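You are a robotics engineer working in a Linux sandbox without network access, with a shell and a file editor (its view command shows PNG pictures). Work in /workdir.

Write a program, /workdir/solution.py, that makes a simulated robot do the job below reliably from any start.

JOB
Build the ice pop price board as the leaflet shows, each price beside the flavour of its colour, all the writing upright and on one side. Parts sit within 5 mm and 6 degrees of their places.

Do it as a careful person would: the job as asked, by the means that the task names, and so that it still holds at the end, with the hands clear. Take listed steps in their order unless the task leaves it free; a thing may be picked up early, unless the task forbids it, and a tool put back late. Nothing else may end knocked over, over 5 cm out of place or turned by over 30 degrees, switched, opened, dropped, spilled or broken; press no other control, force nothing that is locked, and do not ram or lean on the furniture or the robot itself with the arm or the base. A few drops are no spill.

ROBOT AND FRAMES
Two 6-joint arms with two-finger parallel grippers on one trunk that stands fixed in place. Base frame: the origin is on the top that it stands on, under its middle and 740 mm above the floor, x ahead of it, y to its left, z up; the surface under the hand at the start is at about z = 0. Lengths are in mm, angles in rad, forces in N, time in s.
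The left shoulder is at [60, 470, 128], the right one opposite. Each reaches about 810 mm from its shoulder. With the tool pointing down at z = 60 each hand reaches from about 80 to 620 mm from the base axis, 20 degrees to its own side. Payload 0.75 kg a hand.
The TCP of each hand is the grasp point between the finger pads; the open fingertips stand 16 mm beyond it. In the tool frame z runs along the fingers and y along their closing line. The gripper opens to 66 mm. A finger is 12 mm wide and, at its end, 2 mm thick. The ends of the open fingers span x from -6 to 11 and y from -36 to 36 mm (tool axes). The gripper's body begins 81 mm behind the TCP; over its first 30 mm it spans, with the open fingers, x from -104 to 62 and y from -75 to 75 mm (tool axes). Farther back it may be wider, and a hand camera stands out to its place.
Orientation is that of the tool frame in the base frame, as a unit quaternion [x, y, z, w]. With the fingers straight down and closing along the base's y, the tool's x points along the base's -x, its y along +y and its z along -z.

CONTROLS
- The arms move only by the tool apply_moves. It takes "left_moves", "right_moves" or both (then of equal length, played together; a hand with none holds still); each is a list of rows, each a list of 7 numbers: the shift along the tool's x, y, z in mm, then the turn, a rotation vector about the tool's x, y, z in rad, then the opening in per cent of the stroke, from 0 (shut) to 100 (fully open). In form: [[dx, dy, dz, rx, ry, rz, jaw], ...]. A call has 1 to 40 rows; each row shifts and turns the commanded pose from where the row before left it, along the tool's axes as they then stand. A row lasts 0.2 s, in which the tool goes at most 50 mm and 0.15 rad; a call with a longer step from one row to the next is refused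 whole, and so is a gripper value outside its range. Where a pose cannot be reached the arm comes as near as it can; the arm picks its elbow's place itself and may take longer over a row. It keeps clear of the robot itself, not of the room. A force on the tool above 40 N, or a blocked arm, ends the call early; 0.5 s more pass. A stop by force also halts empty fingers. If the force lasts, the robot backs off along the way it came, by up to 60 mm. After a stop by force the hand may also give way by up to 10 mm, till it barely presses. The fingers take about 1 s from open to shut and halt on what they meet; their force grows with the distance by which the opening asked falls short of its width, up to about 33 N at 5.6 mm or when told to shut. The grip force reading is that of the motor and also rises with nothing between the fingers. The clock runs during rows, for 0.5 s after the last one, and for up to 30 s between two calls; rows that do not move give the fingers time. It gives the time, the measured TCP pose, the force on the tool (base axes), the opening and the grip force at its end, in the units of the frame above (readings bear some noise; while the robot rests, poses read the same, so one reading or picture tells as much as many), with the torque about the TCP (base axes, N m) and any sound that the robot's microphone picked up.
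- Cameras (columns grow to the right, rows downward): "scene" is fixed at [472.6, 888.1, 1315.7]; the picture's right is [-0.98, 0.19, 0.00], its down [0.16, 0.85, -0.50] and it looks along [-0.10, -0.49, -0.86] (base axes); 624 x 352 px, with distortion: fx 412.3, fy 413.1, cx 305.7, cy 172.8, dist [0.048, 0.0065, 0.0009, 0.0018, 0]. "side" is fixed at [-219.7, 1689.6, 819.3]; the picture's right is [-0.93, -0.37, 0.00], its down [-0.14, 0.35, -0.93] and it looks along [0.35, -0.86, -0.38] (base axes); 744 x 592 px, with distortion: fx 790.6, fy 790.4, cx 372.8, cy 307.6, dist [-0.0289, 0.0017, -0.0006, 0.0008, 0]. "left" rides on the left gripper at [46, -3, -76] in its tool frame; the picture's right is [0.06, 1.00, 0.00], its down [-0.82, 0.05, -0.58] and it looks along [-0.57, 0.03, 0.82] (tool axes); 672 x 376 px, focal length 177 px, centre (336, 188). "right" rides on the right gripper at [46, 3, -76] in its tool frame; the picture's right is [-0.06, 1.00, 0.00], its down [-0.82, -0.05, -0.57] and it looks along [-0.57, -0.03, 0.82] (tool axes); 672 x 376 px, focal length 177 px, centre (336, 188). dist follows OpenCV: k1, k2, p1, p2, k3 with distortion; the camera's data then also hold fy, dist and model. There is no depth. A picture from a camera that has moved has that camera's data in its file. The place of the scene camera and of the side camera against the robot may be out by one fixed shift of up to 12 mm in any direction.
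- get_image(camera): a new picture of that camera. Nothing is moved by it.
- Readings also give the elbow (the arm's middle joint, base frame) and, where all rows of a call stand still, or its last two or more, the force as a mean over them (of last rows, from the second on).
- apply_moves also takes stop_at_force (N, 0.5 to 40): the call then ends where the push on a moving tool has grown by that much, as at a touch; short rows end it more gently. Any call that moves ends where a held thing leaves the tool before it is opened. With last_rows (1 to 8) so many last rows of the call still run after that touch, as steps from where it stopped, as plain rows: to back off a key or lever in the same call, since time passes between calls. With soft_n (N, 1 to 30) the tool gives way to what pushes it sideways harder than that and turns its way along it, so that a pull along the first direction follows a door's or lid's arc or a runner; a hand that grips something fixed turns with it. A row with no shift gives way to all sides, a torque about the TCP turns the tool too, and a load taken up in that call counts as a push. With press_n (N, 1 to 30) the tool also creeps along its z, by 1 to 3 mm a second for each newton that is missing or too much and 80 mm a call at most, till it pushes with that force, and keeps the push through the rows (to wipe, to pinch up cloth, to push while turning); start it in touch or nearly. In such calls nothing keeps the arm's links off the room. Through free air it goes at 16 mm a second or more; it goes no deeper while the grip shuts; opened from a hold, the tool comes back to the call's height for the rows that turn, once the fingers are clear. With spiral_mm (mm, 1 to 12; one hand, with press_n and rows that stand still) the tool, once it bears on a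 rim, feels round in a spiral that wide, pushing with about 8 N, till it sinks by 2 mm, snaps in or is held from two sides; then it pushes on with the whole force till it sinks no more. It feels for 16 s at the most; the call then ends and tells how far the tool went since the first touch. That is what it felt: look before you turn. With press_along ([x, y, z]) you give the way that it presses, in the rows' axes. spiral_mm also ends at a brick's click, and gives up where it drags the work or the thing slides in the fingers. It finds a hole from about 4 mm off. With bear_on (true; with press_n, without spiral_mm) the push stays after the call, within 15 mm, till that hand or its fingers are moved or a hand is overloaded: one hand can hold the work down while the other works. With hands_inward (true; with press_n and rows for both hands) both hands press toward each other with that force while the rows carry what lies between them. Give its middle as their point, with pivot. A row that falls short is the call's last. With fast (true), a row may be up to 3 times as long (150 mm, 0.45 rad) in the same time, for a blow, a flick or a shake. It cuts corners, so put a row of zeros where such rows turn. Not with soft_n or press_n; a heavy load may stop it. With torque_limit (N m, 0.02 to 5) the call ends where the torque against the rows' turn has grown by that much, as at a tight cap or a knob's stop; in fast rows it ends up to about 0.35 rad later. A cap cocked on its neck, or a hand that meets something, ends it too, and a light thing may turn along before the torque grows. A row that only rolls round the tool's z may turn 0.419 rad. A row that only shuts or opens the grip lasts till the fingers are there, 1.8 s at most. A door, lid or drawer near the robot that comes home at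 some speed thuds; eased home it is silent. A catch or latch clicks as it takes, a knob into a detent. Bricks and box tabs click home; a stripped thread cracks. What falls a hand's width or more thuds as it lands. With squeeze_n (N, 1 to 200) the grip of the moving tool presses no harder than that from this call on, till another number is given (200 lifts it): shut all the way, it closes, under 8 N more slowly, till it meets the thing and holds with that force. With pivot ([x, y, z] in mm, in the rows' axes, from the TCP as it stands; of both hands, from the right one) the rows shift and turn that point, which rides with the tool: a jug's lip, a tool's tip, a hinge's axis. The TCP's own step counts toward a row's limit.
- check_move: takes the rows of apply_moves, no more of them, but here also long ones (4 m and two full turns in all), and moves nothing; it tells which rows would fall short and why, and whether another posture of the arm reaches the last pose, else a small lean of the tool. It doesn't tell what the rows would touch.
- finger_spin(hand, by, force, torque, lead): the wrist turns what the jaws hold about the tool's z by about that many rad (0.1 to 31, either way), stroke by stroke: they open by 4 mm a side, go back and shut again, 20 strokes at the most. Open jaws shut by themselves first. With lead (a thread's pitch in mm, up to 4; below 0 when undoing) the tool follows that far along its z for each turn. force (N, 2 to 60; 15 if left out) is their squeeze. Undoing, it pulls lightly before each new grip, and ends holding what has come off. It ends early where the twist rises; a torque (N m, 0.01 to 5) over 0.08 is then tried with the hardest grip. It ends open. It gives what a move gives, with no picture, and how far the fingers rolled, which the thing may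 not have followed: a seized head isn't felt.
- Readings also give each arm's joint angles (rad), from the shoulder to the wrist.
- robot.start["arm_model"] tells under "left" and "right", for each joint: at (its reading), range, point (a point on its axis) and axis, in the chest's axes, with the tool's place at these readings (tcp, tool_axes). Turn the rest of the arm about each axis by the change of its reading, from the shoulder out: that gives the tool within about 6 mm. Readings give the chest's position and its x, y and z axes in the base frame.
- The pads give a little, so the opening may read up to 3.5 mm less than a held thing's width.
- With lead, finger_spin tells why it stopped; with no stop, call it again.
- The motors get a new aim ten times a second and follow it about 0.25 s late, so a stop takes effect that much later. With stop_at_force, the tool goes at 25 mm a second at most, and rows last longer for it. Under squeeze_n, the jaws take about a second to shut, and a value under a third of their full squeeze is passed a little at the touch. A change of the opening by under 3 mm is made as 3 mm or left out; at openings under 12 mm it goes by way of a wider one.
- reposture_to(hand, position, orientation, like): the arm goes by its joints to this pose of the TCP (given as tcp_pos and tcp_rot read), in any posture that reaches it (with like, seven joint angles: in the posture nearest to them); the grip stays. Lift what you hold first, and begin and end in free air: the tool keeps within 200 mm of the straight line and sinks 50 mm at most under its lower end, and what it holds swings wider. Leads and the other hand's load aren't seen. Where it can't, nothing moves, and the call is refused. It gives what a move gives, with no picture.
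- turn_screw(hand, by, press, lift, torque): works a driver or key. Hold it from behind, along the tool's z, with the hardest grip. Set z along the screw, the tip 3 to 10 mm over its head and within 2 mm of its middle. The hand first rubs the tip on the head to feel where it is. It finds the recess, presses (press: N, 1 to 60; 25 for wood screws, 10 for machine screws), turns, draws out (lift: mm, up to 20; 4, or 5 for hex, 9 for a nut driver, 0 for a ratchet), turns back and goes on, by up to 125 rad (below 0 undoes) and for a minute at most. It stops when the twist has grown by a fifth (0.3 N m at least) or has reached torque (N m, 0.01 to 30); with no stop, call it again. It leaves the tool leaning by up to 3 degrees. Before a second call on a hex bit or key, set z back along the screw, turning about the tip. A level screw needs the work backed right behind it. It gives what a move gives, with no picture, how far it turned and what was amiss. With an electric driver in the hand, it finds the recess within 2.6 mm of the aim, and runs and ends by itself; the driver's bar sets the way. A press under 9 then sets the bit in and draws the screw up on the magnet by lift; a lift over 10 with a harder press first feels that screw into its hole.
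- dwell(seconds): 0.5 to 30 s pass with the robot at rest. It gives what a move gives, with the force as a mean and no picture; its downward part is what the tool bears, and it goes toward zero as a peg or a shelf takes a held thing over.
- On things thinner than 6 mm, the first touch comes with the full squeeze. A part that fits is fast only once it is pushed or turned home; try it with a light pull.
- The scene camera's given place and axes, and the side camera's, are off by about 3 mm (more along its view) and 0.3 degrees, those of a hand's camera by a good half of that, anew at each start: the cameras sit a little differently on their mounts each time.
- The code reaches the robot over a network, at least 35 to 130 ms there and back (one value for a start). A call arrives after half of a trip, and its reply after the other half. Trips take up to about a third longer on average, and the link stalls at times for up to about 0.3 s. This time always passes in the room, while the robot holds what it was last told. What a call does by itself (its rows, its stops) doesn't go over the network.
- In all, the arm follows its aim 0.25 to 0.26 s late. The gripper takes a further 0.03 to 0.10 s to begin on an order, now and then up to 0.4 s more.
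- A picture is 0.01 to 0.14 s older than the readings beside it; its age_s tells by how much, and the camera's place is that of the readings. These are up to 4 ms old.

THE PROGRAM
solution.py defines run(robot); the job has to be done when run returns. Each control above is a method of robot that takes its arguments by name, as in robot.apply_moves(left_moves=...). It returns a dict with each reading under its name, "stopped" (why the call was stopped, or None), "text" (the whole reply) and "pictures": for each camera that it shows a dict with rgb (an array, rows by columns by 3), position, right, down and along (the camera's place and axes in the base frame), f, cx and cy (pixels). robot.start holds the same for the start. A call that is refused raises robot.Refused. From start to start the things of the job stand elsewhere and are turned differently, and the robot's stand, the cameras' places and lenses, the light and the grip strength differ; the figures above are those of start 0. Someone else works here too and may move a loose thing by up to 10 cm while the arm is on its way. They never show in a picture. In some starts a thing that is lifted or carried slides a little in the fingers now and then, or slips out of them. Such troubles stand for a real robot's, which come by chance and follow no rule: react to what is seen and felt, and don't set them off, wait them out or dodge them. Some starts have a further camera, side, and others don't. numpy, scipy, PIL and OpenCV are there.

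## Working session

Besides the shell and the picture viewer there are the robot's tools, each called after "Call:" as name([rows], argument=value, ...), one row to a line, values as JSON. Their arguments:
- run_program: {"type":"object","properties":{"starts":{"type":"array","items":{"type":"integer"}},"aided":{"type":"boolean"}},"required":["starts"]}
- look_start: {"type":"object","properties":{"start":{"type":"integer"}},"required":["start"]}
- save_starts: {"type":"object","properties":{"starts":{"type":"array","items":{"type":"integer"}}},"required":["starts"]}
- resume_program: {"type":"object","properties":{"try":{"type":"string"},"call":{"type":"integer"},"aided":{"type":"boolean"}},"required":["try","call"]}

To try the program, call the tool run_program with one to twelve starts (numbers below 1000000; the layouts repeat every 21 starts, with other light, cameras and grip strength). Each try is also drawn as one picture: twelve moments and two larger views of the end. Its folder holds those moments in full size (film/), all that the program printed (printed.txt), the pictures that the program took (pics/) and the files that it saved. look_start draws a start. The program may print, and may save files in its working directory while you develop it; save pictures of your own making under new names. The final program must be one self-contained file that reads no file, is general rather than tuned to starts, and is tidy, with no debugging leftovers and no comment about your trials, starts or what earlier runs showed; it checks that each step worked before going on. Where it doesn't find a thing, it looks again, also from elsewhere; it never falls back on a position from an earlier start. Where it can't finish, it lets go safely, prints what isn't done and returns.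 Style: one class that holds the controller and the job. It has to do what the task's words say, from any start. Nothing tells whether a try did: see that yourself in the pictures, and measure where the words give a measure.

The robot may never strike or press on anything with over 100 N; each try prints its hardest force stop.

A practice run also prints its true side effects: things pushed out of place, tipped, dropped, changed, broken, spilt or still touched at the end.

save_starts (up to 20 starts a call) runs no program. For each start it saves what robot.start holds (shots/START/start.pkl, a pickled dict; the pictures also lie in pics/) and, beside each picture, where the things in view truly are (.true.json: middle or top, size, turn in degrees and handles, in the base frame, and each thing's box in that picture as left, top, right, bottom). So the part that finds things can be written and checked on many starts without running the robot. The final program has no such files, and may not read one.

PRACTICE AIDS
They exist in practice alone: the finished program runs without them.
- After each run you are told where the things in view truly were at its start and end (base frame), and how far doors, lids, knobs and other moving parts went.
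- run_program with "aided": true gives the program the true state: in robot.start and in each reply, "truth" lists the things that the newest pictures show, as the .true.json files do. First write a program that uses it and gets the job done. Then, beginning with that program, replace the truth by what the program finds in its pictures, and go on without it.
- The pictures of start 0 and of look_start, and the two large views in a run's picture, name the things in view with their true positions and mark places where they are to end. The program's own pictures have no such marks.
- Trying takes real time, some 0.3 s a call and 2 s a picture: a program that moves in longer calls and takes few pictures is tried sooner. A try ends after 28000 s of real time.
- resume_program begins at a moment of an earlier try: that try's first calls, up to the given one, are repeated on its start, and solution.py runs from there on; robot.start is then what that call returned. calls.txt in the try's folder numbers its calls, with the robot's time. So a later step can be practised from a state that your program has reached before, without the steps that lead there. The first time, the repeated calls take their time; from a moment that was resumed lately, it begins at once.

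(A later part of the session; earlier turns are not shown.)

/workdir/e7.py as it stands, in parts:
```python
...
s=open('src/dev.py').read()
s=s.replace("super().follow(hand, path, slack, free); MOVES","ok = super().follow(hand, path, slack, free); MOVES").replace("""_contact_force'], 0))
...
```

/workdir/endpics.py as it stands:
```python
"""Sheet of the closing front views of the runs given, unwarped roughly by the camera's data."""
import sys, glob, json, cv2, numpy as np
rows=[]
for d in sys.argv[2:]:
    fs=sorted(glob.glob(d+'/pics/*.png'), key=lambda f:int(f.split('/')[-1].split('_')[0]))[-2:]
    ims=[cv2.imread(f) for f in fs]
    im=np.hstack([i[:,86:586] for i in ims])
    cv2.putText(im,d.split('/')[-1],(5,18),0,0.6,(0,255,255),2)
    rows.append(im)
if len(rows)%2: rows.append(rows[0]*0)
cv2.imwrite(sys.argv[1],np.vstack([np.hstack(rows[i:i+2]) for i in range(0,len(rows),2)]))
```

Call:
run_program(starts=[135,136,137,138,139,140,141,142,143,145])

```text
start 135: the program ran to its end; ended at 888 s after 495 calls; force stops 0; side effects: none; picture: runs/042_start135/film.png
truly, at the start (base frame, mm): price board foot middle [286.0, 74.0, 20.0], turned -83.0 degrees; grooved post middle [418.0, 185.0, 110.0], turned -90.0 degrees; grooved post middle [418.0, 115.0, 110.0], turned -90.0 degrees; grooved post middle [418.0, 45.0, 110.0], turned -90.0 degrees; coconut slat middle [318.0, 387.0, 16.0], turned -90.0 degrees; white price tile middle [-1.0, -142.0, 16.0], turned -114.0 degrees; strawberry slat middle [412.0, 318.0, 16.0], turned -92.0 degrees; pink price tile middle [62.0, -288.0, 16.0], turned 58.0 degrees; mango slat middle [183.0, 349.0, 16.0], turned -111.0 degrees; yellow price tile middle [395.0, -140.0, 16.0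], turned 160.0 degrees; chocolate slat middle [524.0, -2.0, 16.0], turned -125.0 degrees; brown price tile middle [116.0, -52.0, 16.0], turned 69.0 degrees; lime slat middle [277.0, 379.0, 16.0], turned -95.0 degrees; green price tile middle [150.0, -129.0, 16.0], turned -163.0 degrees; headboard middle [353.0, -285.0, 39.0], turned 19.0 degrees; post block middle [418.0, 115.0, 19.0], turned -90.0 degrees
truly, at the end (base frame, mm): price board foot middle [286.0, 74.0, 20.0], turned -83.0 degrees; grooved post middle [269.0, 204.0, 113.0], turned 97.0 degrees; grooved post middle [291.0, 30.0, 113.0], turned -83.0 degrees; grooved post middle [302.0, -56.0, 113.0], turned -83.0 degrees; coconut slat middle [280.0, 117.0, 184.0], turned -83.0 degrees; white price tile middle [296.0, -14.0, 184.0], turned -83.0 degrees; strawberry slat middle [280.0, 117.0, 152.0], turned -83.0 degrees; pink price tile middle [296.0, -12.0, 152.0], turned -83.0 degrees; mango slat middle [280.0, 118.0, 120.0], turned -83.0 degrees; yellow price tile middle [297.0, -13.0, 120.0], turned -83.0 degrees; chocolate slat middle [280.0, 118.0, 88.0], turned -83.0 degrees; brown price tile middle [297.0, -14.0, 88.0], turned -83.0 degrees; lime slat middle [280.0, 117.0, 56.0], turned -83.0 degrees; green price tile middle [297.0, -14.0, 56.0], turned -83.0 degrees; headboard middle [285.0, 74.0, 241.0], turned -83.0 degrees; price board leaflet middle [593.0, 482.0, 133.0], turned -88.0 degrees
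The price board is built.

start 136: the program ran to its end; ended at 927 s after 517 calls; force stops 0; side effects: none; picture: runs/042_start136/film.png
truly, at the start (base frame, mm): price board foot middle [201.0, 6.0, 20.0], turned -106.0 degrees; grooved post middle [406.0, 132.0, 110.0], turned -95.0 degrees; grooved post middle [400.0, 62.0, 110.0], turned -95.0 degrees; grooved post middle [393.0, -7.0, 110.0], turned -95.0 degrees; coconut slat middle [300.0, 389.0, 16.0], turned 93.0 degrees; white price tile middle [-25.0, -164.0, 16.0], turned 118.0 degrees; strawberry slat middle [491.0, 284.0, 16.0], turned 110.0 degrees; pink price tile middle [299.0, -429.0, 16.0], turned -24.0 degrees; mango slat middle [161.0, 313.0, 16.0], turned -176.0 degrees; yellow price tile middle [341.0, -315.0, 16.0], turned 179.0 degrees; chocolate slat middle [377.0, 277.0, 16.0], turned -88.0 degrees; brown price tile middle [149.0, -285.0, 16.0], turned 12.0 degrees; lime slat middle [185.0, 245.0, 16.0], turned -162.0 degrees; green price tile middle [386.0, -139.0, 16.0], turned 179.0 degrees; headboard middle [600.0, -140.0, 39.0], turned 158.0 degrees; post block middle [400.0, 62.0, 19.0], turned -95.0 degrees
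truly, at the end (base frame, mm): price board foot middle [201.0, 6.0, 20.0], turned -106.0 degrees; grooved post middle [238.0, 132.0, 113.0], turned 74.0 degrees; grooved post middle [189.0, -38.0, 113.0], turned -107.0 degrees; grooved post middle [164.0, -120.0, 113.0], turned -107.0 degrees; coconut slat middle [213.0, 48.0, 184.0], turned -106.0 degrees; white price tile middle [176.0, -79.0, 184.0], turned -106.0 degrees; strawberry slat middle [214.0, 47.0, 152.0], turned -106.0 degrees; pink price tile middle [176.0, -80.0, 152.0], turned -107.0 degrees; mango slat middle [213.0, 46.0, 120.0], turned -106.0 degrees; yellow price tile middle [176.0, -80.0, 120.0], turned -106.0 degrees; chocolate slat middle [213.0, 47.0, 88.0], turned -107.0 degrees; brown price tile middle [176.0, -79.0, 88.0], turned -107.0 degrees; lime slat middle [213.0, 47.0, 56.0], turned -106.0 degrees; green price tile middle [176.0, -79.0, 56.0], turned -107.0 degrees; headboard middle [201.0, 5.0, 241.0], turned -106.0 degrees
the white slat has slipped out of the left hand
the right hand doesn't get to the headboard
The price board is built.

start 137: the program ran to its end; ended at 1034 s after 539 calls; force stops 0; side effects: none; picture: runs/042_start137/film.png
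truly, at the start (base frame, mm): price board foot middle [167.0, -151.0, 20.0], turned 8.0 degrees; grooved post middle [428.0, 40.0, 110.0], turned -90.0 degrees; grooved post middle [428.0, -30.0, 110.0], turned -90.0 degrees; grooved post middle [428.0, -100.0, 110.0], turned -90.0 degrees; coconut slat middle [390.0, 342.0, 16.0], turned -107.0 degrees; white price tile middle [252.0, -298.0, 16.0], turned -57.0 degrees; strawberry slat middle [434.0, 212.0, 16.0], turned 172.0 degrees; pink price tile middle [308.0, -410.0, 16.0], turned -46.0 degrees; mango slat middle [93.0, 119.0, 16.0], turned -8.0 degrees; yellow price tile middle [426.0, -261.0, 16.0], turned 161.0 degrees; chocolate slat middle [422.0, 131.0, 16.0], turned -180.0 degrees; brown price tile middle [-10.0, -324.0, 16.0], turned 81.0 degrees; lime slat middle [263.0, 118.0, 16.0], turned -95.0 degrees; green price tile middle [438.0, -191.0, 16.0], turned -164.0 degrees; headboard middle [531.0, -94.0, 39.0], turned 92.0 degrees; post block middle [428.0, -30.0, 19.0], turned -90.0 degrees
truly, at the end (base frame, mm): price board foot middle [167.0, -151.0, 20.0], turned 8.0 degrees; grooved post middle [297.0, -133.0, 113.0], turned -172.0 degrees; grooved post middle [212.0, -145.0, 113.0], turned -172.0 degrees; grooved post middle [37.0, -168.0, 113.0], turned -172.0 degrees; coconut slat middle [125.0, -156.0, 184.0], turned 8.0 degrees; white price tile middle [255.0, -138.0, 184.0], turned 8.0 degrees; strawberry slat middle [125.0, -156.0, 152.0], turned 8.0 degrees; pink price tile middle [254.0, -140.0, 152.0], turned 8.0 degrees; mango slat middle [125.0, -156.0, 120.0], turned 8.0 degrees; yellow price tile middle [254.0, -139.0, 120.0], turned 8.0 degrees; chocolate slat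 middle [124.0, -157.0, 88.0], turned 8.0 degrees; brown price tile middle [255.0, -139.0, 88.0], turned 8.0 degrees; lime slat middle [125.0, -157.0, 56.0], turned 8.0 degrees; green price tile middle [255.0, -139.0, 56.0], turned 8.0 degrees; headboard middle [167.0, -152.0, 241.0], turned 8.0 degrees
The price board is built.

start 138: the program ran to its end; ended at 1046 s after 540 calls; force stops 0; side effects: none; picture: runs/042_start138/film.png
truly, at the start (base frame, mm): price board foot middle [354.0, -144.0, 20.0], turned 90.0 degrees; grooved post middle [505.0, -8.0, 110.0], turned -91.0 degrees; grooved post middle [503.0, -78.0, 110.0], turned -91.0 degrees; grooved post middle [501.0, -148.0, 110.0], turned -91.0 degrees; coconut slat middle [346.0, 265.0, 16.0], turned -123.0 degrees; white price tile middle [300.0, -379.0, 16.0], turned -68.0 degrees; strawberry slat middle [457.0, 99.0, 16.0], turned 179.0 degrees; pink price tile middle [511.0, -296.0, 16.0], turned -12.0 degrees; mango slat middle [228.0, 135.0, 16.0], turned -67.0 degrees; yellow price tile middle [249.0, -448.0, 16.0], turned -94.0 degrees; chocolate slat middle [441.0, 51.0, 16.0], turned 178.0 degrees; brown price tile middle [199.0, -312.0, 16.0], turned 15.0 degrees; lime slat middle [106.0, 24.0, 16.0], turned -73.0 degrees; green price tile middle [528.0, -224.0, 16.0], turned -178.0 degrees; headboard middle [405.0, -490.0, 39.0], turned -94.0 degrees; price board leaflet middle [622.0, 349.0, 133.0], turned -100.0 degrees
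truly, at the end (base frame, mm): price board foot middle [354.0, -144.0, 20.0], turned 90.0 degrees; grooved post middle [355.0, -13.0, 113.0], turned -90.0 degrees; grooved post middle [355.0, -99.0, 113.0], turned -90.0 degrees; grooved post middle [355.0, -276.0, 113.0], turned -90.0 degrees; coconut slat middle [354.0, -189.0, 184.0], turned 90.0 degrees; white price tile middle [354.0, -57.0, 184.0], turned 89.0 degrees; strawberry slat middle [355.0, -189.0, 152.0], turned 90.0 degrees; pink price tile middle [354.0, -56.0, 152.0], turned 90.0 degrees; mango slat middle [355.0, -188.0, 120.0], turned 90.0 degrees; yellow price tile middle [354.0, -57.0, 120.0], turned 89.0 degrees; chocolate slat middle [355.0, -188.0, 88.0], turned 90.0 degrees; brown price tile middle [355.0, -56.0, 88.0], turned 90.0 degrees; lime slat middle [354.0, -188.0, 56.0], turned 90.0 degrees; green price tile middle [354.0, -55.0, 56.0], turned 90.0 degrees; headboard middle [355.0, -145.0, 241.0], turned 90.0 degrees
something near the green tile doesn't show where it was
The price board is built.

start 139: the program ran to its end; ended at 944 s after 550 calls; force stops 0; side effects: none; picture: runs/042_start139/film.png
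truly, at the start (base frame, mm): price board foot middle [303.0, -30.0, 20.0], turned -90.0 degrees; grooved post middle [454.0, 44.0, 110.0], turned -96.0 degrees; grooved post middle [447.0, -26.0, 110.0], turned -96.0 degrees; grooved post middle [440.0, -95.0, 110.0], turned -96.0 degrees; coconut slat middle [268.0, 338.0, 16.0], turned -75.0 degrees; white price tile middle [612.0, -273.0, 16.0], turned -116.0 degrees; strawberry slat middle [326.0, 181.0, 16.0], turned -177.0 degrees; pink price tile middle [551.0, -383.0, 16.0], turned -67.0 degrees; mango slat middle [338.0, 341.0, 16.0], turned -98.0 degrees; yellow price tile middle [113.0, -108.0, 16.0], turned -32.0 degrees; chocolate slat middle [413.0, 387.0, 16.0], turned -102.0 degrees; brown price tile middle [308.0, -484.0, 16.0], turned 172.0 degrees; lime slat middle [110.0, 134.0, 16.0], turned -112.0 degrees; green price tile middle [258.0, -368.0, 16.0], turned -12.0 degrees; headboard middle [401.0, -300.0, 39.0], turned 91.0 degrees; post block middle [447.0, -26.0, 19.0], turned -96.0 degrees
truly, at the end (base frame, mm): price board foot middle [303.0, -30.0, 20.0], turned -90.0 degrees; grooved post middle [303.0, 101.0, 113.0], turned -90.0 degrees; grooved post middle [303.0, -161.0, 113.0], turned -90.0 degrees; grooved post middle [303.0, -75.0, 113.0], turned -90.0 degrees; coconut slat middle [303.0, 13.0, 184.0], turned -90.0 degrees; white price tile middle [303.0, -118.0, 184.0], turned -90.0 degrees; strawberry slat middle [303.0, 13.0, 152.0], turned -90.0 degrees; pink price tile middle [303.0, -118.0, 152.0], turned -90.0 degrees; mango slat middle [303.0, 13.0, 120.0], turned -90.0 degrees; yellow price tile middle [303.0, -117.0, 120.0], turned -90.0 degrees; chocolate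 slat middle [303.0, 13.0, 88.0], turned -90.0 degrees; brown price tile middle [304.0, -118.0, 88.0], turned -90.0 degrees; lime slat middle [303.0, 14.0, 56.0], turned -90.0 degrees; green price tile middle [304.0, -118.0, 56.0], turned -90.0 degrees; headboard middle [304.0, -31.0, 241.0], turned -90.0 degrees; price board leaflet middle [593.0, 365.0, 133.0], turned -96.0 degrees
The price board is built.

start 140: the program ran to its end; ended at 956 s after 528 calls; force stops 0; side effects: none; picture: runs/042_start140/film.png
truly, at the start (base frame, mm): price board foot middle [301.0, -64.0, 20.0], turned 100.0 degrees; grooved post middle [490.0, -13.0, 110.0], turned -101.0 degrees; grooved post middle [477.0, -82.0, 110.0], turned -101.0 degrees; grooved post middle [465.0, -151.0, 110.0], turned -101.0 degrees; coconut slat middle [141.0, 269.0, 16.0], turned -61.0 degrees; white price tile middle [130.0, -193.0, 16.0], turned -117.0 degrees; strawberry slat middle [432.0, 172.0, 16.0], turned 90.0 degrees; pink price tile middle [179.0, -374.0, 16.0], turned -61.0 degrees; mango slat middle [238.0, 237.0, 16.0], turned -90.0 degrees; yellow price tile middle [270.0, -515.0, 16.0], turned 174.0 degrees; chocolate slat middle [433.0, 382.0, 16.0], turned -41.0 degrees; brown price tile middle [281.0, -325.0, 16.0], turned 44.0 degrees; lime slat middle [95.0, 44.0, 16.0], turned 105.0 degrees; green price tile middle [290.0, -423.0, 16.0], turned -1.0 degrees; headboard middle [552.0, -319.0, 39.0], turned -15.0 degrees; post block middle [477.0, -82.0, 19.0], turned -101.0 degrees
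truly, at the end (base frame, mm): price board foot middle [301.0, -64.0, 20.0], turned 100.0 degrees; grooved post middle [279.0, 65.0, 113.0], turned -81.0 degrees; grooved post middle [294.0, -20.0, 113.0], turned -80.0 degrees; grooved post middle [323.0, -194.0, 113.0], turned -80.0 degrees; coconut slat middle [308.0, -108.0, 184.0], turned 99.0 degrees; white price tile middle [287.0, 21.0, 184.0], turned 100.0 degrees; strawberry slat middle [309.0, -108.0, 152.0], turned 99.0 degrees; pink price tile middle [286.0, 21.0, 152.0], turned 100.0 degrees; mango slat middle [309.0, -108.0, 120.0], turned 99.0 degrees; yellow price tile middle [287.0, 22.0, 120.0], turned 100.0 degrees; chocolate slat middle [309.0, -107.0, 88.0], turned 99.0 degrees; brown price tile middle [287.0, 22.0, 88.0], turned 100.0 degrees; lime slat middle [309.0, -107.0, 56.0], turned 99.0 degrees; green price tile middle [286.0, 23.0, 56.0], turned 99.0 degrees; headboard middle [301.0, -64.0, 241.0], turned 99.0 degrees
The price board is built.

start 141: the program ran to its end; ended at 1107 s after 571 calls; force stops 0; side effects: none; picture: runs/042_start141/film.png
truly, at the start (base frame, mm): price board foot middle [333.0, -141.0, 20.0], turned 101.0 degrees; grooved post middle [513.0, 32.0, 110.0], turned -93.0 degrees; grooved post middle [510.0, -38.0, 110.0], turned -93.0 degrees; grooved post middle [507.0, -108.0, 110.0], turned -93.0 degrees; coconut slat middle [360.0, 240.0, 16.0], turned -90.0 degrees; white price tile middle [101.0, -279.0, 16.0], turned -27.0 degrees; strawberry slat middle [488.0, 236.0, 16.0], turned 129.0 degrees; pink price tile middle [174.0, 11.0, 16.0], turned -112.0 degrees; mango slat middle [308.0, 153.0, 16.0], turned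 -83.0 degrees; yellow price tile middle [100.0, -157.0, 16.0], turned 93.0 degrees; chocolate slat middle [433.0, 117.0, 16.0], turned 1.0 degrees; brown price tile middle [481.0, -206.0, 16.0], turned -5.0 degrees; lime slat middle [210.0, 345.0, 16.0], turned 175.0 degrees; green price tile middle [410.0, -535.0, 16.0], turned -47.0 degrees; headboard middle [497.0, -421.0, 39.0], turned 169.0 degrees; post block middle [510.0, -38.0, 19.0], turned -93.0 degrees
truly, at the end (base frame, mm): price board foot middle [333.0, -141.0, 20.0], turned 101.0 degrees; grooved post middle [309.0, -12.0, 113.0], turned -79.0 degrees; grooved post middle [325.0, -97.0, 113.0], turned -80.0 degrees; grooved post middle [357.0, -270.0, 113.0], turned -79.0 degrees; coconut slat middle [341.0, -184.0, 184.0], turned 100.0 degrees; white price tile middle [316.0, -53.0, 184.0], turned 101.0 degrees; strawberry slat middle [341.0, -184.0, 152.0], turned 100.0 degrees; pink price tile middle [317.0, -53.0, 152.0], turned 101.0 degrees; mango slat middle [341.0, -184.0, 120.0], turned 101.0 degrees; yellow price tile middle [317.0, -54.0, 120.0], turned 101.0 degrees; chocolate slat middle [342.0, -184.0, 88.0], turned 100.0 degrees; brown price tile middle [318.0, -54.0, 88.0], turned 101.0 degrees; lime slat middle [342.0, -184.0, 56.0], turned 100.0 degrees; green price tile middle [317.0, -54.0, 56.0], turned 101.0 degrees; headboard middle [334.0, -141.0, 241.0], turned 101.0 degrees
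The price board is built.

start 142: the program ran to its end; ended at 961 s after 510 calls; force stops 0; side effects: none; picture: runs/042_start142/film.png
truly, at the start (base frame, mm): price board foot middle [303.0, -130.0, 20.0], turned -90.0 degrees; grooved post middle [465.0, -79.0, 110.0], turned -71.0 degrees; grooved post middle [488.0, -145.0, 110.0], turned -71.0 degrees; grooved post middle [511.0, -211.0, 110.0], turned -71.0 degrees; coconut slat middle [340.0, 195.0, 16.0], turned -97.0 degrees; white price tile middle [166.0, -608.0, 16.0], turned -128.0 degrees; strawberry slat middle [509.0, 138.0, 16.0], turned 113.0 degrees; pink price tile middle [110.0, -154.0, 16.0], turned -86.0 degrees; mango slat middle [142.0, 145.0, 16.0], turned -67.0 degrees; yellow price tile middle [674.0, -276.0, 16.0], turned -22.0 degrees; chocolate slat middle [420.0, 74.0, 16.0], turned -87.0 degrees; brown price tile middle [268.0, -416.0, 16.0], turned -118.0 degrees; lime slat middle [264.0, 208.0, 16.0], turned -100.0 degrees; green price tile middle [330.0, -513.0, 16.0], turned 82.0 degrees; headboard middle [404.0, -589.0, 39.0], turned 91.0 degrees; post block middle [488.0, -145.0, 19.0], turned -71.0 degrees
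truly, at the end (base frame, mm): price board foot middle [303.0, -130.0, 20.0], turned -90.0 degrees; grooved post middle [303.0, 1.0, 113.0], turned -90.0 degrees; grooved post middle [303.0, -261.0, 113.0], turned -90.0 degrees; grooved post middle [303.0, -175.0, 113.0], turned -90.0 degrees; coconut slat middle [302.0, -88.0, 184.0], turned -90.0 degrees; white price tile middle [302.0, -219.0, 184.0], turned -90.0 degrees; strawberry slat middle [303.0, -88.0, 152.0], turned -90.0 degrees; pink price tile middle [303.0, -219.0, 152.0], turned -90.0 degrees; mango slat middle [303.0, -86.0, 120.0], turned -90.0 degrees; yellow price tile middle [303.0, -217.0, 120.0], turned -90.0 degrees; chocolate slat middle [303.0, -88.0, 88.0], turned -90.0 degrees; brown price tile middle [303.0, -217.0, 88.0], turned -90.0 degrees; lime slat middle [302.0, -88.0, 56.0], turned -90.0 degrees; green price tile middle [303.0, -217.0, 56.0], turned -90.0 degrees; headboard middle [303.0, -130.0, 241.0], turned -90.0 degrees
The price board is built.

start 143: the program ran to its end; ended at 1010 s after 520 calls; force stops 0; side effects: none; picture: runs/042_start143/film.png
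truly, at the start (base frame, mm): price board foot middle [277.0, -117.0, 20.0], turned -84.0 degrees; grooved post middle [422.0, -58.0, 110.0], turned -91.0 degrees; grooved post middle [421.0, -128.0, 110.0], turned -91.0 degrees; grooved post middle [420.0, -198.0, 110.0], turned -91.0 degrees; coconut slat middle [249.0, 217.0, 16.0], turned 91.0 degrees; white price tile middle [100.0, -322.0, 16.0], turned -176.0 degrees; strawberry slat middle [451.0, 84.0, 16.0], turned 107.0 degrees; pink price tile middle [79.0, -93.0, 16.0], turned 48.0 degrees; mango slat middle [2.0, 162.0, 16.0], turned 178.0 degrees; yellow price tile middle [518.0, -242.0, 16.0], turned -176.0 degrees; chocolate slat middle [313.0, 167.0, 16.0], turned -93.0 degrees; brown price tile middle [179.0, -364.0, 16.0], turned -170.0 degrees; lime slat middle [130.0, 57.0, 16.0], turned 86.0 degrees; green price tile middle [490.0, -436.0, 16.0], turned 66.0 degrees; headboard middle [349.0, -493.0, 39.0], turned -75.0 degrees; post block middle [421.0, -128.0, 19.0], turned -91.0 degrees
truly, at the end (base frame, mm): price board foot middle [277.0, -117.0, 20.0], turned -84.0 degrees; grooved post middle [291.0, -248.0, 113.0], turned -84.0 degrees; grooved post middle [264.0, 13.0, 113.0], turned -84.0 degrees; grooved post middle [282.0, -162.0, 113.0], turned 96.0 degrees; coconut slat middle [273.0, -73.0, 184.0], turned -84.0 degrees; white price tile middle [286.0, -204.0, 184.0], turned -84.0 degrees; strawberry slat middle [273.0, -75.0, 152.0], turned -84.0 degrees; pink price tile middle [287.0, -205.0, 152.0], turned -84.0 degrees; mango slat middle [273.0, -74.0, 120.0], turned -84.0 degrees; yellow price tile middle [287.0, -204.0, 120.0], turned -84.0 degrees; chocolate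 slat middle [273.0, -74.0, 88.0], turned -84.0 degrees; brown price tile middle [287.0, -204.0, 88.0], turned -85.0 degrees; lime slat middle [273.0, -74.0, 56.0], turned -84.0 degrees; green price tile middle [286.0, -204.0, 56.0], turned -84.0 degrees; headboard middle [277.0, -118.0, 241.0], turned -84.0 degrees
The price board is built.

start 145: the program ran to its end; ended at 1164 s after 613 calls; force stops 0; side effects: none; picture: runs/042_start145/film.png
truly, at the start (base frame, mm): price board foot middle [268.0, -63.0, 20.0], turned 56.0 degrees; grooved post middle [475.0, 77.0, 110.0], turned -90.0 degrees; grooved post middle [475.0, 7.0, 110.0], turned -90.0 degrees; grooved post middle [474.0, -63.0, 110.0], turned -90.0 degrees; coconut slat middle [338.0, 249.0, 16.0], turned -97.0 degrees; white price tile middle [219.0, -291.0, 16.0], turned -81.0 degrees; strawberry slat middle [496.0, 348.0, 16.0], turned -95.0 degrees; pink price tile middle [39.0, -308.0, 16.0], turned -161.0 degrees; mango slat middle [155.0, 252.0, 16.0], turned 131.0 degrees; yellow price tile middle [288.0, -334.0, 16.0], turned 103.0 degrees; chocolate slat middle [413.0, 282.0, 16.0], turned 98.0 degrees; brown price tile middle [450.0, -299.0, 16.0], turned -120.0 degrees; lime slat middle [252.0, 257.0, 16.0], turned -95.0 degrees; green price tile middle [442.0, -420.0, 16.0], turned -148.0 degrees; headboard middle [557.0, -68.0, 39.0], turned 85.0 degrees; post block middle [475.0, 7.0, 19.0], turned -90.0 degrees
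truly, at the end (base frame, mm): price board foot middle [268.0, -63.0, 20.0], turned 56.0 degrees; grooved post middle [341.0, 46.0, 113.0], turned -124.0 degrees; grooved post middle [293.0, -25.0, 113.0], turned -124.0 degrees; grooved post middle [195.0, -172.0, 113.0], turned -124.0 degrees; coconut slat middle [243.0, -99.0, 184.0], turned 56.0 degrees; white price tile middle [317.0, 10.0, 184.0], turned 56.0 degrees; strawberry slat middle [243.0, -99.0, 152.0], turned 56.0 degrees; pink price tile middle [317.0, 10.0, 152.0], turned 56.0 degrees; mango slat middle [243.0, -99.0, 120.0], turned 56.0 degrees; yellow price tile middle [317.0, 9.0, 120.0], turned 56.0 degrees; chocolate slat middle [243.0, -99.0, 88.0], turned 56.0 degrees; brown price tile middle [317.0, 11.0, 88.0], turned 56.0 degrees; lime slat middle [244.0, -99.0, 56.0], turned 56.0 degrees; green price tile middle [317.0, 10.0, 56.0], turned 56.0 degrees; headboard middle [268.0, -63.0, 241.0], turned 56.0 degrees
the pink slat has slipped out of the left hand
The price board is built.
```

Call:
run_program(starts=[144])

```text
start 144: the program ran to its end; ended at 1009 s after 583 calls; force stops 0; side effects: none; picture: runs/043_start144/film.png
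truly, at the start (base frame, mm): price board foot middle [240.0, -24.0, 20.0], turned 107.0 degrees; grooved post middle [532.0, 91.0, 110.0], turned -117.0 degrees; grooved post middle [500.0, 29.0, 110.0], turned -117.0 degrees; grooved post middle [468.0, -33.0, 110.0], turned -117.0 degrees; coconut slat middle [486.0, 278.0, 16.0], turned 93.0 degrees; white price tile middle [278.0, -283.0, 16.0], turned 96.0 degrees; strawberry slat middle [574.0, 267.0, 16.0], turned -84.0 degrees; pink price tile middle [132.0, -302.0, 16.0], turned -37.0 degrees; mango slat middle [187.0, 311.0, 16.0], turned -119.0 degrees; yellow price tile middle [567.0, -285.0, 16.0], turned 156.0 degrees; chocolate slat middle [404.0, 365.0, 16.0], turned -67.0 degrees; brown price tile middle [487.0, -337.0, 16.0], turned -119.0 degrees; lime slat middle [283.0, 287.0, 16.0], turned 93.0 degrees; green price tile middle [378.0, -332.0, 16.0], turned 162.0 degrees; headboard middle [551.0, -191.0, 39.0], turned -172.0 degrees; post block middle [500.0, 29.0, 19.0], turned -117.0 degrees
truly, at the end (base frame, mm): price board foot middle [240.0, -24.0, 20.0], turned 107.0 degrees; grooved post middle [201.0, 101.0, 113.0], turned -73.0 degrees; grooved post middle [227.0, 18.0, 113.0], turned -73.0 degrees; grooved post middle [280.0, -150.0, 113.0], turned -73.0 degrees; coconut slat middle [254.0, -66.0, 184.0], turned 107.0 degrees; white price tile middle [215.0, 58.0, 184.0], turned 107.0 degrees; strawberry slat middle [253.0, -67.0, 152.0], turned 107.0 degrees; pink price tile middle [215.0, 59.0, 152.0], turned 107.0 degrees; mango slat middle [254.0, -66.0, 120.0], turned 107.0 degrees; yellow price tile middle [214.0, 59.0, 120.0], turned 108.0 degrees; chocolate slat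 middle [253.0, -66.0, 88.0], turned 107.0 degrees; brown price tile middle [215.0, 60.0, 88.0], turned 107.0 degrees; lime slat middle [253.0, -66.0, 56.0], turned 107.0 degrees; green price tile middle [214.0, 60.0, 56.0], turned 107.0 degrees; headboard middle [241.0, -25.0, 241.0], turned 107.0 degrees
the white tile doesn't go in
the white tile doesn't show in the hand as it should
The price board is built.
```

```bash
cd /workdir && python endpics.py ends042.png runs/042_start* $(ls -d runs/043_start* 2>/dev/null | while read d; do ls $d/pics/*.png >/dev/null 2>&1 && echo $d; done) ; cmp solution.py final_042.py && echo same; grep -c "^class " solution.py; grep -n "open(\|pickle\|imwrite\|imread\|truth" solution.py
```

```text
same
1
```

View /workdir/ends042.png

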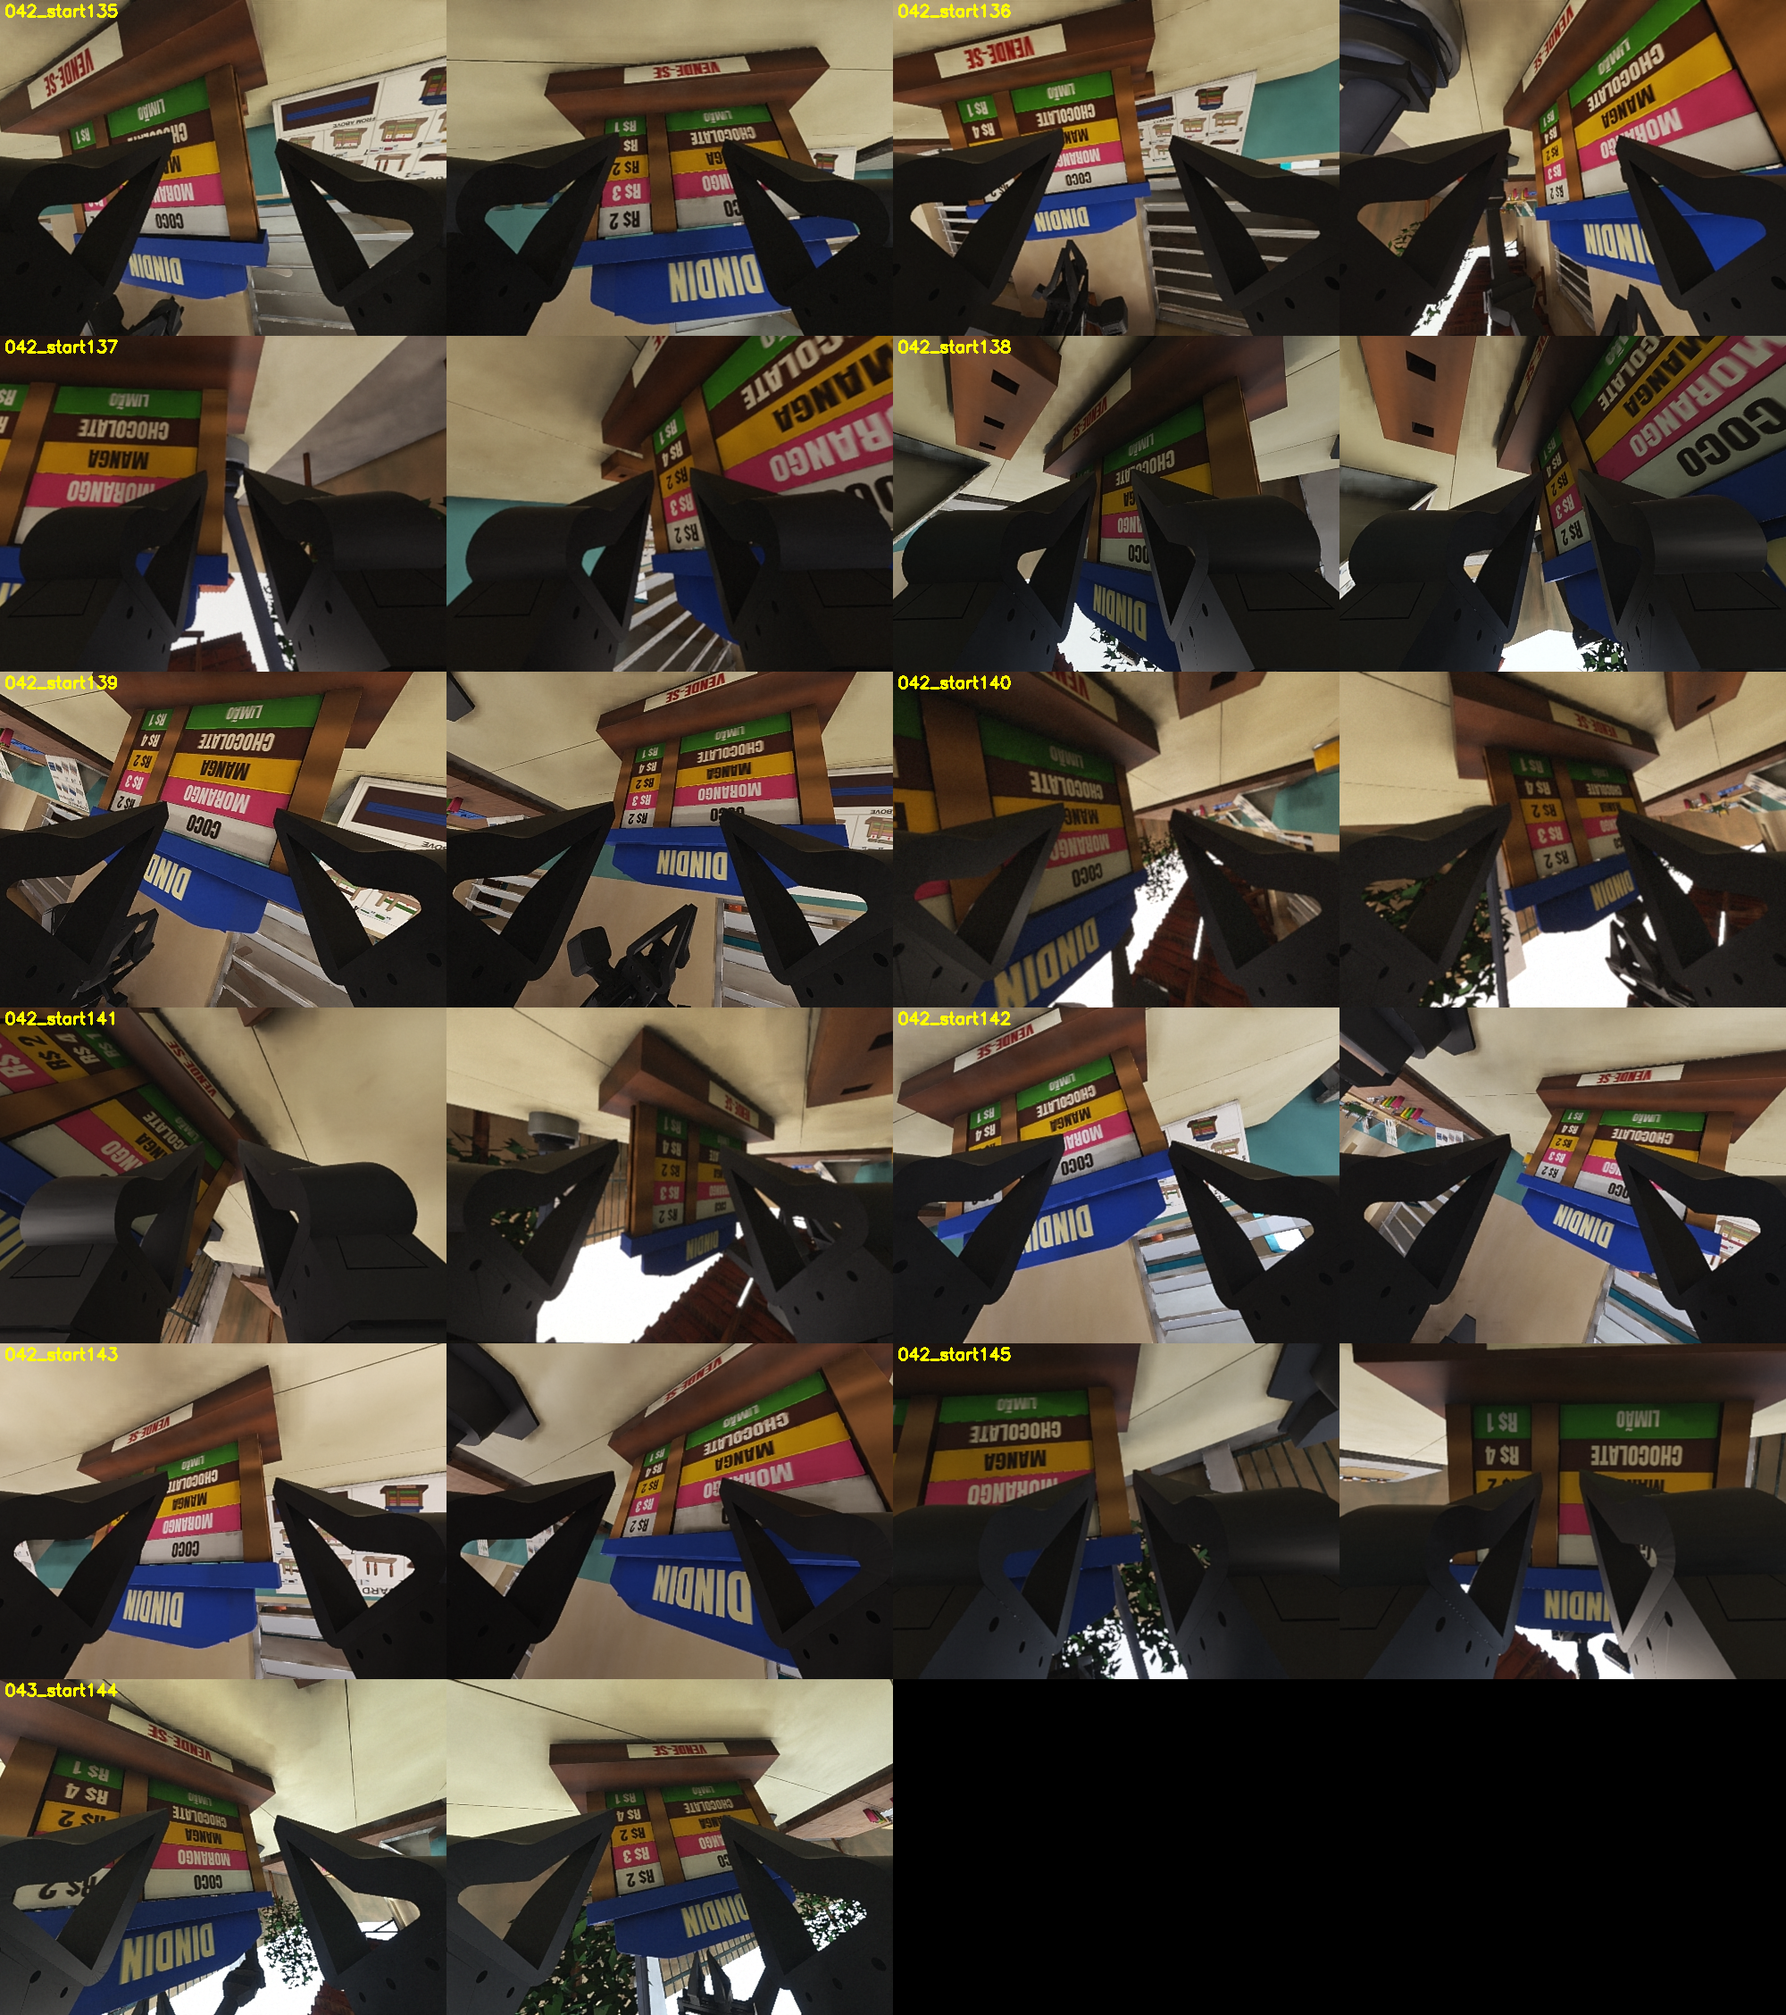

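View /workdir/runs/042_start136/film.png

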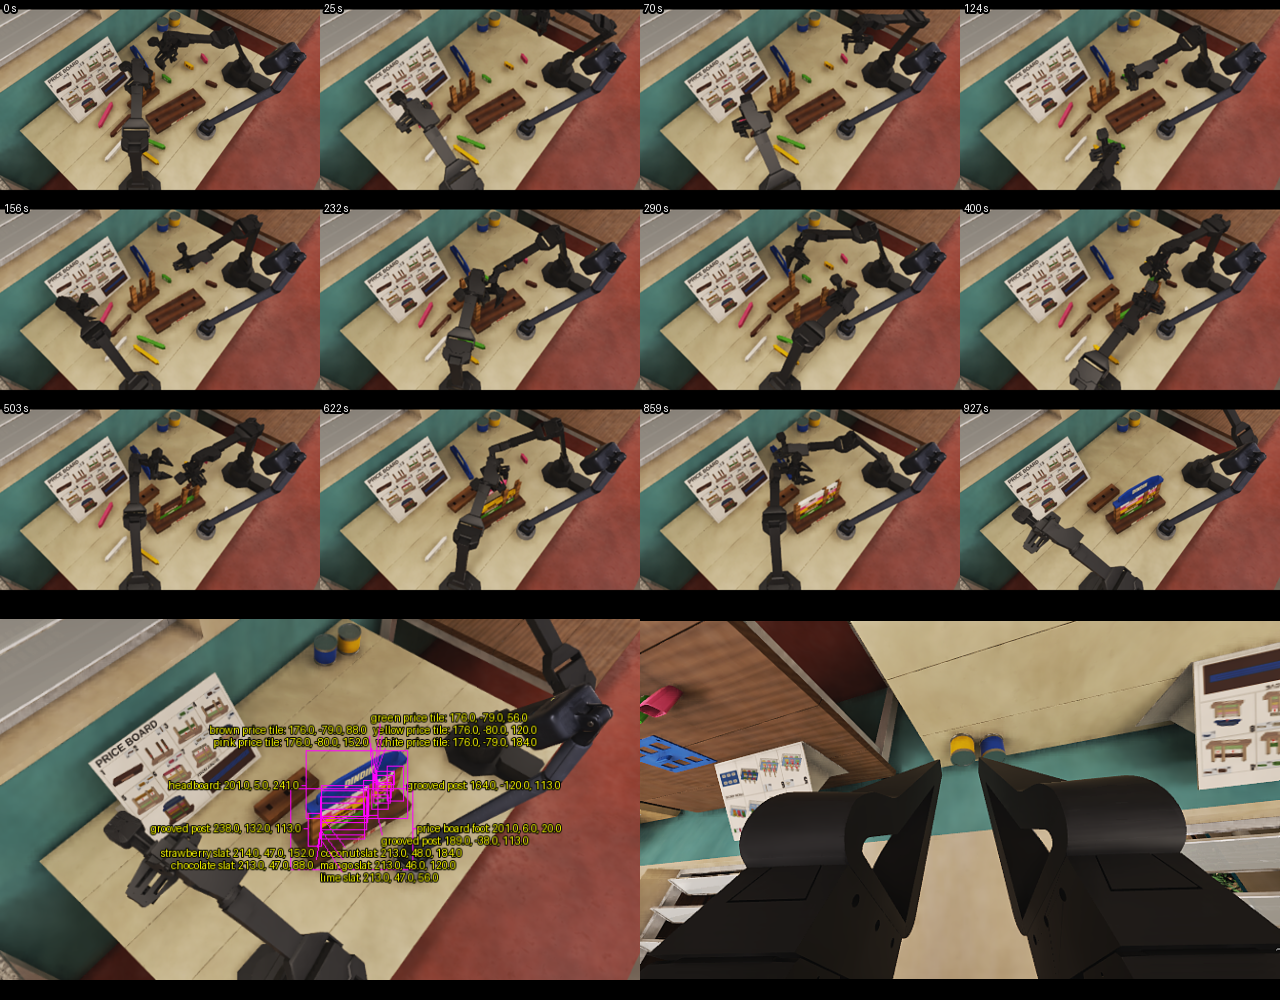

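```bash
cd /workdir && grep -n "^SOCKETS\|SOCKETS *[,=]" solution.py | head -2; python - <<'E'
import numpy as np, importlib.util
sp=importlib.util.spec_from_file_location('s','solution.py');s=importlib.util.module_from_spec(sp);sp.loader.exec_module(s)
# foot, 3 posts, (slat, tile) x 5, headboard: x y yaw
D={135:"286 74 -83 269 204 97 291 30 -83 302 -56 -83 280 117 -83 296 -14 -83 280 117 -83 296 -12 -83 280 118 -83 297 -13 -83 280 118 -83 297 -14 -83 280 117 -83 297 -14 -83 285 74 -83",
136:"201 6 -106 238 132 74 189 -38 -107 164 -120 -107 213 48 -106 176 -79 -106 214 47 -106 176 -80 -107 213 46 -106 176 -80 -106 213 47 -107 176 -79 -107 213 47 -106 176 -79 -107 201 5 -106",
137:"167 -151 8 297 -133 -172 212 -145 -172 37 -168 -172 125 -156 8 255 -138 8 125 -156 8 254 -140 8 125 -156 8 254 -139 8 124 -157 8 255 -139 8 125 -157 8 255 -139 8 167 -152 8",
138:"354 -144 90 355 -13 -90 355 -99 -90 355 -276 -90 354 -189 90 354 -57 89 355 -189 90 354 -56 90 355 -188 90 354 -57 89 355 -188 90 355 -56 90 354 -188 90 354 -55 90 355 -145 90",
139:"303 -30 -90 303 101 -90 303 -161 -90 303 -75 -90 303 13 -90 303 -118 -90 303 13 -90 303 -118 -90 303 13 -90 303 -117 -90 303 13 -90 304 -118 -90 303 14 -90 304 -118 -90 304 -31 -90",
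140:"301 -64 100 279 65 -81 294 -20 -80 323 -194 -80 308 -108 99 287 21 100 309 -108 99 286 21 100 309 -108 99 287 22 100 309 -107 99 287 22 100 309 -107 99 286 23 99 301 -64 99",
141:"333 -141 101 309 -12 -79 325 -97 -80 357 -270 -79 341 -184 100 316 -53 101 341 -184 100 317 -53 101 341 -184 101 317 -54 101 342 -184 100 318 -54 101 342 -184 100 317 -54 101 334 -141 101",
142:"303 -130 -90 303 1 -90 303 -261 -90 303 -175 -90 302 -88 -90 302 -219 -90 303 -88 -90 303 -219 -90 303 -86 -90 303 -217 -90 303 -88 -90 303 -217 -90 302 -88 -90 303 -217 -90 303 -130 -90",
143:"277 -117 -84 291 -248 -84 264 13 -84 282 -162 96 273 -73 -84 286 -204 -84 273 -75 -84 287 -205 -84 273 -74 -84 287 -204 -84 273 -74 -84 287 -204 -85 273 -74 -84 286 -204 -84 277 -118 -84",
144:"240 -24 107 201 101 -73 227 18 -73 280 -150 -73 254 -66 107 215 58 107 253 -67 107 215 59 107 254 -66 107 214 59 108 253 -66 107 215 60 107 253 -66 107 214 60 107 241 -25 107",
145:"268 -63 56 341 46 -124 293 -25 -124 195 -172 -124 243 -99 56 317 10 56 243 -99 56 317 10 56 243 -99 56 317 9 56 243 -99 56 317 11 56 244 -99 56 317 10 56 268 -63 56"}
S=np.array(s.SOCKETS,float)
for k,t in D.items():
    a=np.array(t.split(),float).reshape(-1,3);f=a[0];c,n=np.cos(np.radians(f[2])),np.sin(np.radians(f[2]))
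    p=(a[1:,:2]-f[:2])@np.array([[c,-n],[n,c]]);p[:3]=p[:3][np.argsort(p[:3,0])]
    p[:,0]-=np.r_[S,[S[:2].mean(),S[1:].mean()]*5,0];y=a[1:,2]-f[2];y[:3]=(y[:3]+90)%180-90
    print(k,'%.1f mm %.0f deg'%(np.linalg.norm(p,axis=1).max(),abs(y).max()))
E
```

```text
237:SOCKETS, BLOCK_SOCKETS = (-131.0, 45.0, 131.0), (-70.0, 0.0, 70.0)
135 1.5 mm 0 deg
136 1.6 mm 1 deg
137 1.3 mm 0 deg
138 2.2 mm 1 deg
139 1.4 mm 0 deg
140 2.1 mm 1 deg
141 1.9 mm 1 deg
142 1.4 mm 0 deg
143 1.3 mm 1 deg
144 2.3 mm 1 deg
145 1.1 mm 0 deg
```

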